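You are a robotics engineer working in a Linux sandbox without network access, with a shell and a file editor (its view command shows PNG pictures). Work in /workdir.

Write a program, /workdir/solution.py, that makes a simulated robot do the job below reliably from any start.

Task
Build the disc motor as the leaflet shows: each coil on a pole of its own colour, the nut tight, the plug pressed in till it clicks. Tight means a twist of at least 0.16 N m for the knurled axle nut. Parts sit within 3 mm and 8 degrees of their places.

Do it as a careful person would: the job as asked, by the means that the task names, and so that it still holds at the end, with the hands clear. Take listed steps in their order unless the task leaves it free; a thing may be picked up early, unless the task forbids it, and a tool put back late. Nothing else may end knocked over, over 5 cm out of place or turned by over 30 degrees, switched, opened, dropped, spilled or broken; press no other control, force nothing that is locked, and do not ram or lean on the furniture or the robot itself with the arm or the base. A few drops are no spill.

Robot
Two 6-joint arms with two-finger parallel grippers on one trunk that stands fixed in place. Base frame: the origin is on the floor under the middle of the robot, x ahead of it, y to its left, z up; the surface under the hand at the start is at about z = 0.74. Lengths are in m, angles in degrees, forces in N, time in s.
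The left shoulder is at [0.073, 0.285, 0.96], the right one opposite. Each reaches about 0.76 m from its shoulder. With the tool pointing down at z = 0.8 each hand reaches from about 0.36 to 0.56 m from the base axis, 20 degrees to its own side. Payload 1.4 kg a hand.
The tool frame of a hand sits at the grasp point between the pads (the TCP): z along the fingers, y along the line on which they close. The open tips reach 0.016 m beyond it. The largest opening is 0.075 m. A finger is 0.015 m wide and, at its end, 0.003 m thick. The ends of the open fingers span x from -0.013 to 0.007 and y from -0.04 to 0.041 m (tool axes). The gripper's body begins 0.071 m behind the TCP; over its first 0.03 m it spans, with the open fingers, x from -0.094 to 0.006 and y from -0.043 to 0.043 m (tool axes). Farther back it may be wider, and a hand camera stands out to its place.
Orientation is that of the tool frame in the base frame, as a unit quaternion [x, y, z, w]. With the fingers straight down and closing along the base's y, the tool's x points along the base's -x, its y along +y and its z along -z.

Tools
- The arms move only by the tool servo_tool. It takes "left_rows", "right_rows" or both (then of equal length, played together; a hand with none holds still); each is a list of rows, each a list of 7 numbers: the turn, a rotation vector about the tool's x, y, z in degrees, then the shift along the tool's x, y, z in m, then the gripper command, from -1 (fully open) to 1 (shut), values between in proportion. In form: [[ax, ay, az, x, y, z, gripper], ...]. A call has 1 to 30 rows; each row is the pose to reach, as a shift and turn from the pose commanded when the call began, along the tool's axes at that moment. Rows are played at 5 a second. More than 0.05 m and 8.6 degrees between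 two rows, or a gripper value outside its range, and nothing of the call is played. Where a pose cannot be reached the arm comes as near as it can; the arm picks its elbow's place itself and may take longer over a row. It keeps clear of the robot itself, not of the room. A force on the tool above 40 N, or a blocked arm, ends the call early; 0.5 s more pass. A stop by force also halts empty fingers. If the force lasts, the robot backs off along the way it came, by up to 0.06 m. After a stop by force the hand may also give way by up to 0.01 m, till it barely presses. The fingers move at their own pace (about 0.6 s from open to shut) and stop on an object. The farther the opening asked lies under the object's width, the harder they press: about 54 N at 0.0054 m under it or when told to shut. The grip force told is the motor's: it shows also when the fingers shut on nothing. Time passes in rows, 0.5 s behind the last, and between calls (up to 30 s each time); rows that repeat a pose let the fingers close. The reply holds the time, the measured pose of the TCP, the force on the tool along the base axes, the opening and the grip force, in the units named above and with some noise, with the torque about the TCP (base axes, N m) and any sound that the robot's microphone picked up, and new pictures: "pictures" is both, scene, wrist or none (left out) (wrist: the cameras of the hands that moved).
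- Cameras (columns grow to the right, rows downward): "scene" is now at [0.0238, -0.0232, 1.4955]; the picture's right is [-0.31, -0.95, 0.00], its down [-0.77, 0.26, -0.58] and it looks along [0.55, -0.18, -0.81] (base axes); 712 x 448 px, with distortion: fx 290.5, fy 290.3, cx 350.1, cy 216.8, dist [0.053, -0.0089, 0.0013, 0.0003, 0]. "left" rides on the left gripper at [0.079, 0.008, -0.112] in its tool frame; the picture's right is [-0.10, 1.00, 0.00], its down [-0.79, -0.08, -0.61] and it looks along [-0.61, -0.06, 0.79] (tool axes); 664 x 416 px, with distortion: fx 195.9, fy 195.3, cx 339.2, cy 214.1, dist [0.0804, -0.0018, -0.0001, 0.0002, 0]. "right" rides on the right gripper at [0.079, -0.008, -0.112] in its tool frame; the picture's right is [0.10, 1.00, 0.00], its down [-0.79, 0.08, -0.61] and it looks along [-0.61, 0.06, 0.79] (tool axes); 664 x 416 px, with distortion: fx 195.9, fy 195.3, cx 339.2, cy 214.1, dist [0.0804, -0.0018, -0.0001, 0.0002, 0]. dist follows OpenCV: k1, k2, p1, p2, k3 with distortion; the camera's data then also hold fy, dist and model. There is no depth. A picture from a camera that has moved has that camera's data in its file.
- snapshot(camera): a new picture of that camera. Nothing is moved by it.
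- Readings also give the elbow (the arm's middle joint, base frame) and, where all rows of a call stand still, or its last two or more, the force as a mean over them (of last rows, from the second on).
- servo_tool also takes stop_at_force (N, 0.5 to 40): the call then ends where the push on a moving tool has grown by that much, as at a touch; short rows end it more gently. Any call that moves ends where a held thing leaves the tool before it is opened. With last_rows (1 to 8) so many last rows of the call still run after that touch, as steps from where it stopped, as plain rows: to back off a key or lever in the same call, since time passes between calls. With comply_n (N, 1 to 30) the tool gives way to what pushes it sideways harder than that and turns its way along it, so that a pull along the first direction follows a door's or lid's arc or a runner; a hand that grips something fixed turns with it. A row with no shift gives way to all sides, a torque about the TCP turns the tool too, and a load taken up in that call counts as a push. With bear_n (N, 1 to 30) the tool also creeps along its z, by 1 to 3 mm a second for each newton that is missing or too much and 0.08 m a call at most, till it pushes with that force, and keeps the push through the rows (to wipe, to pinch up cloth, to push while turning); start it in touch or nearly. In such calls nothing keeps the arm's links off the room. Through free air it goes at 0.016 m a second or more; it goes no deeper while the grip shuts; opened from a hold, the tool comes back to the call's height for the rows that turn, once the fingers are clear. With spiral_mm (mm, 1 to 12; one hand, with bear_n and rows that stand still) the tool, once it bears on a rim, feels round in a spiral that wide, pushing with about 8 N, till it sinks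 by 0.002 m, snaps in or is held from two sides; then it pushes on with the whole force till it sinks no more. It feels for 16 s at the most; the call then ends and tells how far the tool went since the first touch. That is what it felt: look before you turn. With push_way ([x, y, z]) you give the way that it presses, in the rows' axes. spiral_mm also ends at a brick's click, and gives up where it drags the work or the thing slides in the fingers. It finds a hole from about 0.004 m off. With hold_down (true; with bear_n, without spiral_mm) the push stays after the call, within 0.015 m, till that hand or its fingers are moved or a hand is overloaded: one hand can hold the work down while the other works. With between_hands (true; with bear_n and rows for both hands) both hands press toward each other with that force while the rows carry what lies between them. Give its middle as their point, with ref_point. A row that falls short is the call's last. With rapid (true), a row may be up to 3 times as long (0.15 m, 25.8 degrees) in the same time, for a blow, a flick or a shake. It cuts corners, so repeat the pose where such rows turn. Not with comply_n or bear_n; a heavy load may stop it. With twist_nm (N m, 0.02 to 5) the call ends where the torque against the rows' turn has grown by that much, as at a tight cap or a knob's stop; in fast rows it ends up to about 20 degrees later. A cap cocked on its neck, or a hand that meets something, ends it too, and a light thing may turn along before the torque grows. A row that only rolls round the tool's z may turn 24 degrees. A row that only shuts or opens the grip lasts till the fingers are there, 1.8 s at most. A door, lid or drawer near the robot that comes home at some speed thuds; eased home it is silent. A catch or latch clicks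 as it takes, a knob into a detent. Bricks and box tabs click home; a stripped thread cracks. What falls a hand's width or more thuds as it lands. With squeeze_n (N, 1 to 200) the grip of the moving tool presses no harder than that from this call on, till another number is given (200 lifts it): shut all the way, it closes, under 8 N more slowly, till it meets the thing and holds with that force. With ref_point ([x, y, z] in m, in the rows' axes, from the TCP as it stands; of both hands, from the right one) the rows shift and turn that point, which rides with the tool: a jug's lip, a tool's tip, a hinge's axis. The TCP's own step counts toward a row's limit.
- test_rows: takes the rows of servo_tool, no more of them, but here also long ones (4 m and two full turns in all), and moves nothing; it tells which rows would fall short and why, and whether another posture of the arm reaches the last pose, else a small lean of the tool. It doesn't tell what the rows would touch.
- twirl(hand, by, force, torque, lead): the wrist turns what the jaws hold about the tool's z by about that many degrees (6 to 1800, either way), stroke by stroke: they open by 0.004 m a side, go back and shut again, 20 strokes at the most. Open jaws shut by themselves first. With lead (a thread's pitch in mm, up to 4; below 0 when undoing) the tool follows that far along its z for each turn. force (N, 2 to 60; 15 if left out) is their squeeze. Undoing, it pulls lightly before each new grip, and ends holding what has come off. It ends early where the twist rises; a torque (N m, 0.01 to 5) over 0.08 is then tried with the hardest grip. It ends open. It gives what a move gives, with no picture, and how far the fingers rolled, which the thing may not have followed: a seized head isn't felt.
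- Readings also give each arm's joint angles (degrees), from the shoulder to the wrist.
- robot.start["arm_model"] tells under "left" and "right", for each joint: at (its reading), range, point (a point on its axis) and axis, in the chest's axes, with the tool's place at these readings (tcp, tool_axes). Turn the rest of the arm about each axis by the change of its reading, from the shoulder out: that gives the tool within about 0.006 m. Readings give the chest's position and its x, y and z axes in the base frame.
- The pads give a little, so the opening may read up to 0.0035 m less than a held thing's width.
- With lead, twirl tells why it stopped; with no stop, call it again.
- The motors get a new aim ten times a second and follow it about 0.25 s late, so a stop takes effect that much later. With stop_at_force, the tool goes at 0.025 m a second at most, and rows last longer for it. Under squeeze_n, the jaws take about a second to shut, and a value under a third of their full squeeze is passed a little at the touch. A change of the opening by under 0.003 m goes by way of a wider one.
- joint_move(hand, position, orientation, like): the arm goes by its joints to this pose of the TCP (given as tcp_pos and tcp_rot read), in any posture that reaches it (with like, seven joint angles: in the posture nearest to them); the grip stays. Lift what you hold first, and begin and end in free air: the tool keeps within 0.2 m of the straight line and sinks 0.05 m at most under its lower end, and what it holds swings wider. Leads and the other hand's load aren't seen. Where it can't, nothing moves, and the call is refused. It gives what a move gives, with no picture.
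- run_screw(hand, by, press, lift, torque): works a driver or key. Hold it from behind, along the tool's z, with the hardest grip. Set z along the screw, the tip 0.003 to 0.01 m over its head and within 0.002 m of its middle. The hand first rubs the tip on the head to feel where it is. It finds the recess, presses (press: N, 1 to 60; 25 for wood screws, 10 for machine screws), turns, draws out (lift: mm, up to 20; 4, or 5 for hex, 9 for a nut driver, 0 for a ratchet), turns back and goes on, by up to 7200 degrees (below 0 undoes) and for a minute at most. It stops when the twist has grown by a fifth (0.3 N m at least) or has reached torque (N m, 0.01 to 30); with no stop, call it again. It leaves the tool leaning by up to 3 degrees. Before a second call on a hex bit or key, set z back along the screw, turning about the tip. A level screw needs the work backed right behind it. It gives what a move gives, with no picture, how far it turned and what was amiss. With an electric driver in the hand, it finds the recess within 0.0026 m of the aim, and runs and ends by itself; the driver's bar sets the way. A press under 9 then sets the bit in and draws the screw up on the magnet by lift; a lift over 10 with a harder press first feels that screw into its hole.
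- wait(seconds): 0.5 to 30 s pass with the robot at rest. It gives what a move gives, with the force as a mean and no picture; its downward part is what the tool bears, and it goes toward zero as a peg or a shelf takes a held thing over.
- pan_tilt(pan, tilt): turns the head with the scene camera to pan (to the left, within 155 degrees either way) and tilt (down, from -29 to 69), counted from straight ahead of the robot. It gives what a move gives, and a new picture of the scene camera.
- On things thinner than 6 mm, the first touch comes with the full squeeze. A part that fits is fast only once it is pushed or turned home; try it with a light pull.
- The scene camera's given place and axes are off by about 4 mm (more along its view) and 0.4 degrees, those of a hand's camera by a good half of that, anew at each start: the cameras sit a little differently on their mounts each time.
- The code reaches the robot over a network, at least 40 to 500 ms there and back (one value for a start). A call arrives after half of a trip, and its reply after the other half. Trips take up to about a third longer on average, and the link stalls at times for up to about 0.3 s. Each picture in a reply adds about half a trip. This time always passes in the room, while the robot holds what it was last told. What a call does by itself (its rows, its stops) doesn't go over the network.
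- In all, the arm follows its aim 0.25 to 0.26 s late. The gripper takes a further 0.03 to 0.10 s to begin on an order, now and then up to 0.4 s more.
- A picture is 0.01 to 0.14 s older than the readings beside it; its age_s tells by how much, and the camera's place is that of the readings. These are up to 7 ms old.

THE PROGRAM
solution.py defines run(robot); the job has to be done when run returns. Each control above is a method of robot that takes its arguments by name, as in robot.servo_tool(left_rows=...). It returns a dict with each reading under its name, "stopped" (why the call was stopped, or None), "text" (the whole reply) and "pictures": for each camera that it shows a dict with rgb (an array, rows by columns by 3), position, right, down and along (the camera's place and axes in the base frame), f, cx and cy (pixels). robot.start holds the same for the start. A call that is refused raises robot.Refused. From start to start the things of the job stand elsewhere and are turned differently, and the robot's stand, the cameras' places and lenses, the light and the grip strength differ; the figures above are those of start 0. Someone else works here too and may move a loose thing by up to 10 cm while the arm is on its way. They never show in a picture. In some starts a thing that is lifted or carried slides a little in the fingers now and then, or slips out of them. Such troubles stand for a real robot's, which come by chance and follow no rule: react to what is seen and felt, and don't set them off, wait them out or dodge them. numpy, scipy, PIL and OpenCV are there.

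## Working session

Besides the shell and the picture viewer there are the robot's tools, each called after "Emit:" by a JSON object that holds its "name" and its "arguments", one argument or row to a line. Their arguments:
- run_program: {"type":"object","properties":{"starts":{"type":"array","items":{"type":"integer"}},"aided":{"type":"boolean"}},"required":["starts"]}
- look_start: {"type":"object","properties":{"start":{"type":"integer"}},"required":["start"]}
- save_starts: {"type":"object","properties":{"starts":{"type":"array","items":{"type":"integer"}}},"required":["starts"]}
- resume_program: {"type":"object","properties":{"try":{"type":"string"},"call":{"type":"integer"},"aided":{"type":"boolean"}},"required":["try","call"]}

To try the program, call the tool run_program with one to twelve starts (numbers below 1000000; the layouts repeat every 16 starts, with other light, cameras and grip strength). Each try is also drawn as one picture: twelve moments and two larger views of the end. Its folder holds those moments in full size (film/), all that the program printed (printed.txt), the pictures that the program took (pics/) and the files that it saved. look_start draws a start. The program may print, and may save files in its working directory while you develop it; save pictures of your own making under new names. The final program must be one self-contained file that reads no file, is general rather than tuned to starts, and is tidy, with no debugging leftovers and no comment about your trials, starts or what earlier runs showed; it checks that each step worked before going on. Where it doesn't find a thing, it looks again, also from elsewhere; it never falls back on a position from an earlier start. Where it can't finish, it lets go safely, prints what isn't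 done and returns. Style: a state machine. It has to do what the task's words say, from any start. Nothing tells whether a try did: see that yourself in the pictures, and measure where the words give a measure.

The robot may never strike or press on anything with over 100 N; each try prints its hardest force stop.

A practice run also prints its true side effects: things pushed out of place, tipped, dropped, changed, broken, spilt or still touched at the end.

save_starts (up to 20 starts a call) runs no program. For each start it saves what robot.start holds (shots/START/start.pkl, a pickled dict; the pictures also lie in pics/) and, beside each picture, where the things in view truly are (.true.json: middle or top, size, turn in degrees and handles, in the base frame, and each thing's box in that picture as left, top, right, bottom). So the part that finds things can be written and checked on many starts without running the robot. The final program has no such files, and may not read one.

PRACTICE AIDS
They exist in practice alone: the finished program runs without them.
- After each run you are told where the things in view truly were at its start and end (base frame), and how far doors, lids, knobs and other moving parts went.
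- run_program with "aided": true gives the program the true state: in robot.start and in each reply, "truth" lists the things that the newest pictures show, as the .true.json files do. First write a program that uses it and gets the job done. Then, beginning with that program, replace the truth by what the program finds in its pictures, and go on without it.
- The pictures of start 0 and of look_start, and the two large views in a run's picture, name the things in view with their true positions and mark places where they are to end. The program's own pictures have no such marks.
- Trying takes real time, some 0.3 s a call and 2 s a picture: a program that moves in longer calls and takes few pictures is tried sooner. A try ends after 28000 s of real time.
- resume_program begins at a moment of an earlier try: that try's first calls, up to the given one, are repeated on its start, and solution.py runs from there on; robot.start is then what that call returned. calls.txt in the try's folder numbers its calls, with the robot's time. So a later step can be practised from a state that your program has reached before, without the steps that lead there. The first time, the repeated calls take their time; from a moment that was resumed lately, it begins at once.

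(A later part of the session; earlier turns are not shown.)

```bash
cd /workdir; ls; ls src runs; cat t1.py
```

```text
a1.py
a2.py
a3.py
a4.py
a5.py
a6.py
a7.py
a8.py
a9.py
b1.py
b2.py
dev.py
k0.py
k1.py
k2.py
kin.py
mont.py
pics
runs
shots
solution.py
src
start0
t1.py
v
runs:
002_start4
003_start2
004_start2

src:
a_geometry.py
b_vision.py
c_kinematics.py
import pickle,time
def run(robot):
    log=[];rng=np.random.default_rng(0)
    L={h:Linkage(robot.start,h) for h in('left','right')}
    def read(r,h): return frame(r[h+'_tcp_pos'],Rotation.from_quat(r[h+'_tcp_rot']).as_matrix())
    cmd={h:read(robot.start,h) for h in L}
    def rows(h,poses,g=-1):
        o=[]
        for p in poses:
            d=inverse(cmd[h])@p;o.append([*map(float,turn_vector(d[:3,:3])/DEG),*map(float,d[:3,3]),g])
        cmd[h]=poses[-1];return o
    def jpath(h,qs,n=None):
        q=L[h].backward(cmd[h]);o=[]
        for q1 in qs:
            for n in range(1,60):
                s=np.linspace(0,1,n+1);P=L[h].forward(q+s[:,None]*(q1-q))
                tw=np.array([twist_between(a,b) for a,b in zip(P,P[1:])])
                if np.linalg.norm(tw[:,:3],axis=1).max()<.047 and np.linalg.norm(tw[:,3:],axis=1).max()<8.2*DEG: break
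            o+=list(P[1:]);q=q1
        return o
    def park(h):
        s=1 if h=='left' else -1
        q=L[h].backward(cmd[h]);q1=np.array([s*100,-15,95,60,0,0])*DEG;q2=q1.copy();q2[0]=q[0];return jpath(h,[q2,q1])
    P={h:park(h) for h in L};n=max(map(len,P.values()));P={h:p+[p[-1]]*(n-len(p)) for h,p in P.items()}
    print(n,L['left'].forward(np.array([100,-15,95,60,0,0])*DEG)[:3,3])
    for i in range(0,n,30): r=robot.servo_tool(left_rows=rows('left',P['left'][i:i+30]),right_rows=rows('right',P['right'][i:i+30]))
    print(r['stopped'],r['time'],[(twist_between(cmd[h],read(r,h))*[1e3,1e3,1e3,57,57,57]).round(1) for h in L])
    log.append(robot.pan_tilt(pan=0,tilt=60))
    if abs(robot.start['head pan, tilt'][0]+1.3)<.2 and abs(robot.start['head pan, tilt'][1]-54.7)<.2:
        h='left';K=L[h];fr=[]
        def play(P,tag):
            r=robot.servo_tool(left_rows=rows(h,P));fr.append((tag,cmd[h],r));return read(r,h)
        A=np.array([0,0,.009])
        for k in range(6):
            T=frame([.50,.10,.9]+rng.uniform(-.03,.03,3),attitude(rng.uniform(-60,0)*DEG,rng.uniform(28,38)*DEG))
            def err(R): return twist_between(T,R)
            def show(tag,E): print(tag,' '.join(str((e[:3]/MM).round(1)) for e in E))
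            up=shifted(T,UP*.02)
            play(jpath(h,[K.backward(up)])[:30],'go')
            # A integrator
            R=play([shifted(T,UP*.01),T],'A');E=[err(R)];c=T
            for i in range(3): c=nudged(c,-E[-1]);R=play([c],'A');E.append(err(R))
            show('A',E)
            # C dither
            E=[];c=T;play([up],'up')
            for i in range(3):
                q=K.backward(c);R=play([K.forward(q+a*DEG*np.array([.6,.6,-1,1,1,1])) for a in (1,-.75,.55,-.4,.3,-.2,0)],'C');E.append(err(R));c=nudged(c,-E[-1]*.7)
            show('C',E)
            # D same approach
            E=[];c=T
            for i in range(4):
                q=K.backward(c);d=K.backward(shifted(c,UP*.008))-q;d=np.sign(d+1e-3)*np.maximum(np.abs(d),np.array([.8,1,1.4,1.4,1.4,1.4])*DEG)
                R=play([K.forward(q+a*d) for a in (1,1,.6,.3,.1,0)],'D');E.append(err(R));c=nudged(c,-E[-1])
            show('D',E)
            E=[]
            for z in (3,6,12): R=play([shifted(c,-UP*z*MM)],'down');E.append(twist_between(shifted(T,-UP*z*MM),R))
            show(' down',E)
        pickle.dump(fr,open('fr.pkl','wb'))
    pickle.dump((robot.start,log),open('log.pkl','wb'))
```

```bash
cd /workdir; cat src/a_geometry.py src/b_vision.py src/c_kinematics.py dev.py
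```

```text
import cv2
import numpy as np
from scipy.spatial.transform import Rotation

MM = 1e-3
DEG = np.pi / 180
X_AXIS, Y_AXIS, UP = np.eye(3)
TABLE = 0.74


# ---------------------------------------------------------------- geometry

def turn(vector):
    """Rotation matrix of a rotation vector."""
    return cv2.Rodrigues(np.asarray(vector, float))[0]


def turn_vector(matrix):
    return Rotation.from_matrix(matrix).as_rotvec()


def frame(position=(0, 0, 0), rotation=None):
    pose = np.eye(4)
    pose[:3, 3] = position
    if rotation is not None:
        pose[:3, :3] = rotation
    return pose


def inverse(pose):
    return frame(-pose[:3, :3].T @ pose[:3, 3], pose[:3, :3].T)


def apply(pose, points):
    return np.asarray(points) @ pose[:3, :3].T + pose[:3, 3]


def shifted(pose, shift):
    return frame(pose[:3, 3] + shift, pose[:3, :3])


def nudged(pose, twist):
    """The pose shifted by twist[:3] and turned about its own origin by twist[3:], both in base axes."""
    return frame(pose[:3, 3] + twist[:3], turn(twist[3:]) @ pose[:3, :3])


def twist_between(start, end):
    return np.r_[end[:3, 3] - start[:3, 3], turn_vector(end[:3, :3] @ start[:3, :3].T)]


def norm(vector):
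    return float(np.linalg.norm(vector))


def unit(vector):
    return vector / np.maximum(np.linalg.norm(vector, axis=-1, keepdims=True), 1e-12)


def wrap(angle, period=2 * np.pi):
    return (angle + period / 2) % period - period / 2


def level(azimuth):
    return np.array([np.cos(azimuth), np.sin(azimuth), 0.0])


def azimuth_of(vector):
    return float(np.arctan2(vector[1], vector[0]))


def angle_between(a, b):
    return float(np.arctan2(norm(np.cross(a, b)), a @ b))


def swing(a, b):
    """The shortest rotation that takes direction a to direction b."""
    axis = np.cross(a, b)
    return turn(unit(axis) * angle_between(a, b))


def standing(position, yaw=0.0):
    return frame(position, turn(UP * yaw))


def attitude(heading, pitch, bank=0.0):
    """Tool axes with the fingers leaning by pitch toward the heading, the camera behind them."""
    return turn(UP * heading) @ turn(-Y_AXIS * pitch) @ turn(X_AXIS * bank) @ np.diag([-1.0, 1.0, -1.0])


# ---------------------------------------------------------------- pictures and edge fitting

class View:
    """A picture, its lens, and the place its camera is believed to have."""

    def __init__(self, picture):
        self.rgb = np.ascontiguousarray(picture["rgb"][:, :, :3]).astype(np.float32)
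        self.focal = np.array([picture["f"], picture.get("fy", picture["f"])], float)
        self.centre = np.array([picture["cx"], picture["cy"]], float)
        self.lens = np.asarray(picture.get("dist", np.zeros(5)), float)
        axes = np.column_stack([picture["right"], picture["down"], picture["along"]])
        self.pose = frame(picture["position"], Rotation.from_matrix(axes).as_matrix())
        self.size = np.array(self.rgb.shape[1::-1])
        self.blocked = np.zeros(self.rgb.shape[:2], bool)
        self.smooth = cv2.GaussianBlur(self.rgb, (0, 0), 0.6)

    @property
    def eye(self):
        return self.pose[:3, 3]

    def pixels(self, local):
        """Pixels of points in the camera's own axes."""
        depth = np.maximum(local[..., 2], 1e-3)
        x, y = np.clip(local[..., 0] / depth, -3, 3), np.clip(local[..., 1] / depth, -3, 3)
        k1, k2, p1, p2, k3 = self.lens
        r2 = np.minimum(x * x + y * y, 4.0)
        gain = 1 + r2 * (k1 + r2 * (k2 + r2 * k3))
        bent = np.stack([x * gain + 2 * p1 * x * y + p2 * (r2 + 2 * x * x),
                         y * gain + p1 * (r2 + 2 * y * y) + 2 * p2 * x * y], -1)
        return bent * self.focal + self.centre

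    def project(self, points):
        return self.pixels(apply(inverse(self.pose), points))

    def rays(self, pixels):
        matrix = np.array([[self.focal[0], 0, self.centre[0]], [0, self.focal[1], self.centre[1]], [0, 0, 1]])
        flat = cv2.undistortPointsIter(np.asarray(pixels, float).reshape(-1, 1, 2), matrix, self.lens, None, None,
                                       (cv2.TERM_CRITERIA_COUNT, 20, 0)).reshape(-1, 2)
        return unit(np.c_[flat, np.ones(len(flat))] @ self.pose[:3, :3].T).reshape(np.shape(pixels)[:-1] + (3,))

    def on_level(self, pixels, height):
        """Where the rays through these pixels meet a level plane."""
        rays = self.rays(pixels)
        return self.eye + rays * (height - self.eye[2]) / np.minimum(rays[..., 2:], -1e-3)

    def shows(self, pixels, margin=3):
        inside = np.all((pixels >= margin) & (pixels <= self.size - 1 - margin), -1)
        at = np.clip(np.rint(pixels).astype(int), 0, self.size - 1)
        return inside & ~self.blocked[at[..., 1], at[..., 0]]

    def sample(self, pixels, image=None):
        image = self.smooth if image is None else image
        grid = np.asarray(pixels, np.float32).reshape(-1, 2)
        count = len(grid)
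        grid = np.r_[grid, np.zeros((-count % 512, 2), np.float32)].reshape(-1, 512, 2)
        values = cv2.remap(image, grid, None, cv2.INTER_LINEAR, borderMode=cv2.BORDER_REPLICATE)
        return values.reshape((-1,) + image.shape[2:])[:count].reshape(np.shape(pixels)[:-1] + image.shape[2:])


# A cue is the mix of red, green and blue that is higher on the inner side of an edge; ANY takes every change.
RED = (0.8, -0.4, -0.4)
YELLOW = (0.45, 0.35, -0.8)
BLUE = (-0.45, -0.35, 0.8)
BRIGHT = (0.33, 0.34, 0.33)
DARK = (-0.33, -0.34, -0.33)
ANY = (0.0, 0.0, 0.0)


class Shape:
    """A body as upright cylinders and boxes, with the edges that a picture can show of it."""

    def __init__(self):
        self.cylinders = np.zeros((0, 5))
        self.boxes = np.zeros((0, 6))
        self.marks = np.zeros((0, 16))
        self.flanks = []

    def add_marks(self, points, tangents, outward, cue, facing=None, tag=0):
        count = len(points)
        columns = [points, tangents, outward, cue, np.zeros(3) if facing is None else facing]
        block = np.hstack([np.broadcast_to(c, (count, 3)) for c in columns] + [np.full((count, 1), tag)])
        self.marks = np.r_[self.marks, block]

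    def ring(self, radius, height, cue, count=32, at=(0, 0), facing=None, tag=0):
        """A level circle; facing +1 or -1 keeps it to views from above or below."""
        angles = (np.arange(count) + 0.5) * 2 * np.pi / count
        radial = np.c_[np.cos(angles), np.sin(angles), np.zeros(count)]
        self.add_marks(radial * radius + [*at, height], np.cross(UP, radial), radial, cue,
                       None if facing is None else UP * facing, tag)

    def line(self, start, end, outward, cue, count=12, facing=None, tag=0):
        start, end = np.array(start, float), np.array(end, float)
        steps = np.linspace(0.08, 0.92, count)[:, None]
        self.add_marks(start + steps * (end - start), unit(end - start), outward, cue, facing, tag)

    def rectangle(self, low, high, height, cue, step, tag=0):
        corners = [(low[0], low[1]), (high[0], low[1]), (high[0], high[1]), (low[0], high[1])]
        for a, b in zip(corners, corners[1:] + corners[:1]):
            way = np.r_[np.subtract(b, a), 0]
            self.line([*a, height], [*b, height], unit(np.cross(way, UP)), cue, max(4, int(norm(way) / step)), tag=tag)

    def cylinder(self, radius, low, high, at=(0, 0), cue=None, count=8, tag=0):
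        """A solid cylinder; with a cue, its two outlines count as edges."""
        self.cylinders = np.r_[self.cylinders, [[*at, radius, low, high]]]
        if cue is not None:
            self.flanks.append((np.array([*at, 0.0]), radius, np.linspace(low, high, count + 2)[1:-1], cue, tag))

    def box(self, low, high):
        self.boxes = np.r_[self.boxes, [[*low, *high]]]

    def hides(self, points, eye, inset=0.35 * MM):
        """Which of these points the solids hide from the eye; all in the shape's own axes."""
        ray = eye - points
        ray = np.where(np.abs(ray) < 1e-9, 1e-9, ray)
        hidden = np.zeros(len(points), bool)
        if len(self.cylinders):
            c = self.cylinders
            off = points[:, None, :2] - c[:, :2]
            a = (ray[:, :2] ** 2).sum(1)[:, None]
            b = (off * ray[:, None, :2]).sum(2)
            root = b * b - a * ((off ** 2).sum(2) - (c[:, 2] - inset) ** 2)
            half = np.sqrt(np.maximum(root, 0))
            low = (c[:, 3] + inset / 2 - points[:, 2:]) / ray[:, 2:]
            high = (c[:, 4] - inset / 2 - points[:, 2:]) / ray[:, 2:]
            enter = np.maximum(np.maximum((-b - half) / a, np.minimum(low, high)), 0)
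            leave = np.minimum(np.minimum((-b + half) / a, np.maximum(low, high)), 1)
            hidden |= ((root > 0) & (enter < leave)).any(1)
        if len(self.boxes):
            low = (self.boxes[:, :3] + inset - points[:, None]) / ray[:, None]
            high = (self.boxes[:, 3:] - inset - points[:, None]) / ray[:, None]
            enter = np.maximum(np.minimum(low, high).max(2), 0)
            hidden |= (enter < np.minimum(np.maximum(low, high).min(2), 1)).any(1)
        return hidden

    def edges(self, eye):
        """The marks seen from this eye: rows of point, tangent, outward way, cue, facing and tag."""
        blocks = [self.marks]
        for centre, radius, heights, cue, tag in self.flanks:
            toward = (eye - centre) * [1, 1, 0]
            if norm(toward) > 1.3 * radius:
                spread = np.arccos(radius / norm(toward))
                for side in (-spread, spread):
                    radial = level(azimuth_of(toward) + side)
                    block = np.tile(np.r_[centre + radial * radius, UP, radial, cue, 0, 0, 0, tag], (len(heights), 1))
                    block[:, 2] = heights
                    blocks.append(block)
        marks = np.vstack(blocks)
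        marks = marks[((eye - marks[:, :3]) * marks[:, 12:15]).sum(1) >= 0]
        return marks[~self.hides(marks[:, :3], eye)]


class Trace:
    """The visible edges of a shape as they fall in a picture."""

    def __init__(self, view, shape, pose, others=(), masked=True):
        marks = shape.edges(apply(inverse(pose), view.eye))
        points = apply(pose, marks[:, :3])
        keep = (points - view.eye) @ view.pose[:3, 2] > 0.02
        for other, other_pose in others:
            back = inverse(other_pose)
            keep &= ~other.hides(apply(back, points), apply(back, view.eye), -0.7 * MM)
        pixels = view.project(points)
        self.whole = len(marks)
        if masked:
            keep &= view.shows(pixels)
        marks, self.points, self.pixels = marks[keep], points[keep], pixels[keep]
        along = unit(view.project(self.points + 1e-4 * marks[:, 3:6] @ pose[:3, :3].T) - self.pixels)
        outward = view.project(self.points + 1e-4 * marks[:, 6:9] @ pose[:3, :3].T) - self.pixels
        normals = along[:, ::-1] * [1, -1]
        self.normals = normals * np.where((normals * outward).sum(1) < 0, -1, 1)[:, None]
        self.cues, self.tags, self.marks = marks[:, 9:12], marks[:, 15].astype(int), marks

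    def __len__(self):
        return len(self.points)

    def strength(self, drop):
        """How well colour drops across the edges (marks by tries by colours) answer the cues."""
        cued = np.einsum("ntc,nc->nt", drop, self.cues)
        return np.where(self.cues.any(1)[:, None], cued, 0.5 * np.linalg.norm(drop, axis=2))

    def measure(self, view, reach):
        """Offset along each normal to the best edge within reach, and that edge's strength."""
        steps = np.arange(-reach - 1.5, reach + 1.51, 0.5)
        profile = view.sample(self.pixels[:, None] + steps[:, None] * self.normals[:, None])
        strength = self.strength(profile[:, :-4] - profile[:, 4:])
        steps = steps[2:-2]
        middle = strength[:, 1:-1]
        peaks = (middle >= strength[:, :-2]) & (middle > strength[:, 2:])
        merit = np.where(peaks, np.sqrt(np.maximum(middle, 0)) * np.exp(-0.5 * (steps[1:-1] / reach) ** 2), 0)
        best = merit.argmax(1) + 1
        rows = np.arange(len(best))
        before, peak, after = strength[rows, best - 1], strength[rows, best], strength[rows, best + 1]
        offset = steps[best] + 0.25 * (before - after) / np.minimum(before - 2 * peak + after, -1e-6)
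        found = merit.max(1) > 0
        return np.where(found, offset, 0), np.where(found, peak, 0)

    def best_shift(self, view, reach, step=1.5):
        """The shift of the whole trace that fits the picture best, and its score from 0 to 1."""
        line = np.arange(-reach, reach + 1e-6, step)
        shifts = np.stack(np.meshgrid(line, line), -1).reshape(-1, 2)
        at = self.pixels[:, None] + shifts
        across = self.normals[:, None] * step
        strength = self.strength(view.sample(at - across) - view.sample(at + across))
        seen = view.shows(at)
        score = (np.tanh(strength / 25) * seen).sum(0) / np.maximum(seen.sum(0), 0.6 * len(self))
        score -= 0.03 * (shifts ** 2).sum(1) / reach ** 2
        return shifts[score.argmax()], float(score.max())

    def slopes(self, view, origin):
        """How the edges move along their normals with a twist of the body about this origin."""
        gradient = np.stack([((view.project(self.points + 1e-5 * axis) - self.pixels) * self.normals).sum(1)
                             for axis in np.eye(3)], 1) / 1e-5
        return np.c_[gradient, np.cross(self.points - origin, gradient)]


class Fit:
    """A shape's pose in one picture: support is the share of its visible edges that were found."""

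    def __init__(self, pose, support=0.0, count=0, information=None):
        self.pose, self.support, self.count = pose, support, count
        self.information = np.zeros((6, 6)) if information is None else information


def fit_shape(view, shape, pose, spread, others=(), reaches=(4, 3, 2, 1.5, 1.5), prior=None):
    """Pull a pose onto the picture's edges; spread is the covariance of the twist that the prior pose allows."""
    prior = pose if prior is None else prior
    stiffness = np.linalg.inv(np.diag(np.square(spread)) if np.ndim(spread) == 1 else spread)
    fit = Fit(pose)
    for reach in reaches:
        trace = Trace(view, shape, pose, others)
        if len(trace) < 8:
            return Fit(pose)
        offset, strength = trace.measure(view, reach)
        slopes = trace.slopes(view, pose[:3, 3])
        trust = np.clip((strength - 3) / 20, 0, 1)
        away, step = twist_between(prior, pose), np.zeros(6)
        for scale in (reach, 0.5 * reach, max(0.3 * reach, 0.45)):
            weight = trust / (1 + ((offset - slopes @ step) / scale) ** 2) ** 2 / EDGE_NOISE ** 2
            information = slopes.T @ (slopes * weight[:, None])
            step = np.linalg.solve(information + stiffness, slopes.T @ (weight * offset) - stiffness @ away)
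        pose = nudged(pose, step)
        found = (np.abs(offset - slopes @ step) < 0.8) * np.clip(strength / 12, 0, 1)
        fit = Fit(pose, float(found.mean()), len(trace), information)
    return fit


EDGE_NOISE = 0.6


# ---------------------------------------------------------------- kinematics

def spin(axis, angles):
    """Rotation matrices about a coordinate axis, one for each angle."""
    i, j = (axis + 1) % 3, (axis + 2) % 3
    matrices = np.zeros(np.shape(angles) + (3, 3))
    matrices[..., axis, axis] = 1
    matrices[..., i, i] = matrices[..., j, j] = np.cos(angles)
    matrices[..., j, i] = np.sin(angles)
    matrices[..., i, j] = -np.sin(angles)
    return matrices


class Linkage:
    """Closed-form kinematics of one arm. Joints: yaw, shoulder, elbow bend, wrist pitch, wrist side, roll."""

    TOOL = np.array([[0.0, 0, 1], [0, 1, 0], [-1, 0, 0]])

    def __init__(self, start, hand):
        model = start["arm_model"][hand]
        points, axes = np.array(model["point"]) + start["chest position"], np.array(model["axis"])
        self.base = np.r_[points[0, :2], points[1, 2]]
        self.reach_out = norm(points[1] - self.base)
        self.upper, self.fore = norm(points[3] - points[1]), norm(points[4] - points[3])
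        link = unit(np.cross(axes[4], axes[5]))
        link *= np.sign(link @ (points[6] - points[4]))
        self.link = link @ (points[5] - points[4])
        wrist = points[4] + self.link * link
        self.tip = np.array(model["tool_axes"]) @ (np.add(model["tcp"], start["chest position"]) - wrist)
        crook = np.radians(model["at"][3]) - angle_between(points[3] - points[1], points[4] - points[3])
        ranges = np.radians(model["range"])
        yaw = np.abs(ranges[0]).min()
        self.limits = np.array([[-yaw, yaw], ranges[1], [0, ranges[3, 1] - crook], ranges[4] + crook,
                                ranges[5] - np.pi / 2, ranges[6]])

    def forward(self, joints):
        yaw, shoulder, bend, pitch, side, roll = np.moveaxis(joints, -1, 0)
        slopes = (shoulder, shoulder + bend, shoulder + bend + pitch)
        lengths = (self.upper, self.fore, self.link)
        out = self.reach_out + sum(length * np.sin(slope) for length, slope in zip(lengths, slopes))
        up = sum(length * np.cos(slope) for length, slope in zip(lengths, slopes))
        poses = np.tile(np.eye(4), np.shape(yaw) + (1, 1))
        poses[..., :3, :3] = spin(2, yaw) @ spin(1, slopes[2] - np.pi / 2) @ spin(2, side) @ spin(0, roll) @ self.TOOL
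        poses[..., :3, 3] = (self.base + np.stack([out * np.cos(yaw), out * np.sin(yaw), up], -1)
                             + poses[..., :3, :3] @ self.tip)
        return poses

    def backward(self, poses):
        """Joints for tool poses; the bend is below zero by how far a pose is out of reach."""
        wrist = poses[..., :3, 3] - poses[..., :3, :3] @ self.tip - self.base
        yaw = np.arctan2(wrist[..., 1], wrist[..., 0])
        local = spin(2, -yaw) @ poses[..., :3, :3] @ self.TOOL.T
        slope = np.arctan2(-local[..., 2, 0], local[..., 0, 0]) + np.pi / 2
        side = np.arcsin(np.clip(local[..., 1, 0], -1, 1))
        roll = np.arctan2(-local[..., 1, 2], local[..., 1, 1])
        out = np.hypot(wrist[..., 0], wrist[..., 1]) - self.reach_out - self.link * np.sin(slope)
        up = wrist[..., 2] - self.link * np.cos(slope)
        cosine = (out ** 2 + up ** 2 - self.upper ** 2 - self.fore ** 2) / (2 * self.upper * self.fore)
        bend = np.arccos(np.clip(cosine, -1, 1))
        shoulder = np.arctan2(out, up) - np.arctan2(self.fore * np.sin(bend), self.upper + self.fore * np.cos(bend))
        return np.stack([yaw, shoulder, bend - np.maximum(cosine - 1, 0), slope - shoulder - bend, side, roll], -1)

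    def slack(self, joints):
        """How far the tightest joint is from its limit."""
        return np.minimum(joints - self.limits[:, 0], self.limits[:, 1] - joints).min(-1)
"""development helpers: loads src/*.py into this namespace"""
import glob,pickle,json,sys,time,os
for _f in sorted(glob.glob('/workdir/src/*.py')): exec(compile(open(_f).read(),_f,'exec'),globals())
np.set_printoptions(precision=2,suppress=True,linewidth=200)
def draw(view,traces,box=None,scale=3,gamma=0.75,flip=True,text=None):
    if box is None:
        P=np.vstack([t.pixels for t in traces]);c=(P.min(0)+P.max(0))/2;w=max((P.max(0)-P.min(0)).max()/2+10,30);box=(*(c-w),*(c+w))
    x0,y0,x1,y1=[int(b) for b in box]
    if scale>20: scale=scale/(x1-x0)
    M=np.array([[scale,0,-x0*scale],[0,scale,-y0*scale]],float)
    im=cv2.warpAffine((255*(view.rgb[:,:,::-1]/255)**gamma).astype(np.uint8),M,(round((x1-x0)*scale),round((y1-y0)*scale)),flags=cv2.INTER_CUBIC)
    for k,t in enumerate(traces):
        for p in t.pixels: cv2.circle(im,tuple(int(v*16) for v in (p-[x0,y0])*scale),16,[(255,0,255),(0,255,0),(255,255,0),(0,128,255)][k%4],-1,cv2.LINE_AA,4)
    if flip: im=im[::-1,::-1].copy()
    if text: cv2.putText(im,text,(2,12),0,0.42,(0,0,0),3);cv2.putText(im,text,(2,12),0,0.42,(0,255,255),1)
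    return im
def sheet(ims,cols,out='/workdir/v/a.png'):
    h=max(i.shape[0] for i in ims);w=max(i.shape[1] for i in ims);cols=min(cols,len(ims))
    M=np.zeros(((len(ims)+cols-1)//cols*h,cols*w,3),np.uint8)
    for k,i in enumerate(ims): M[k//cols*h:k//cols*h+i.shape[0],k%cols*w:k%cols*w+i.shape[1]]=i
    cv2.imwrite(out,M)
```

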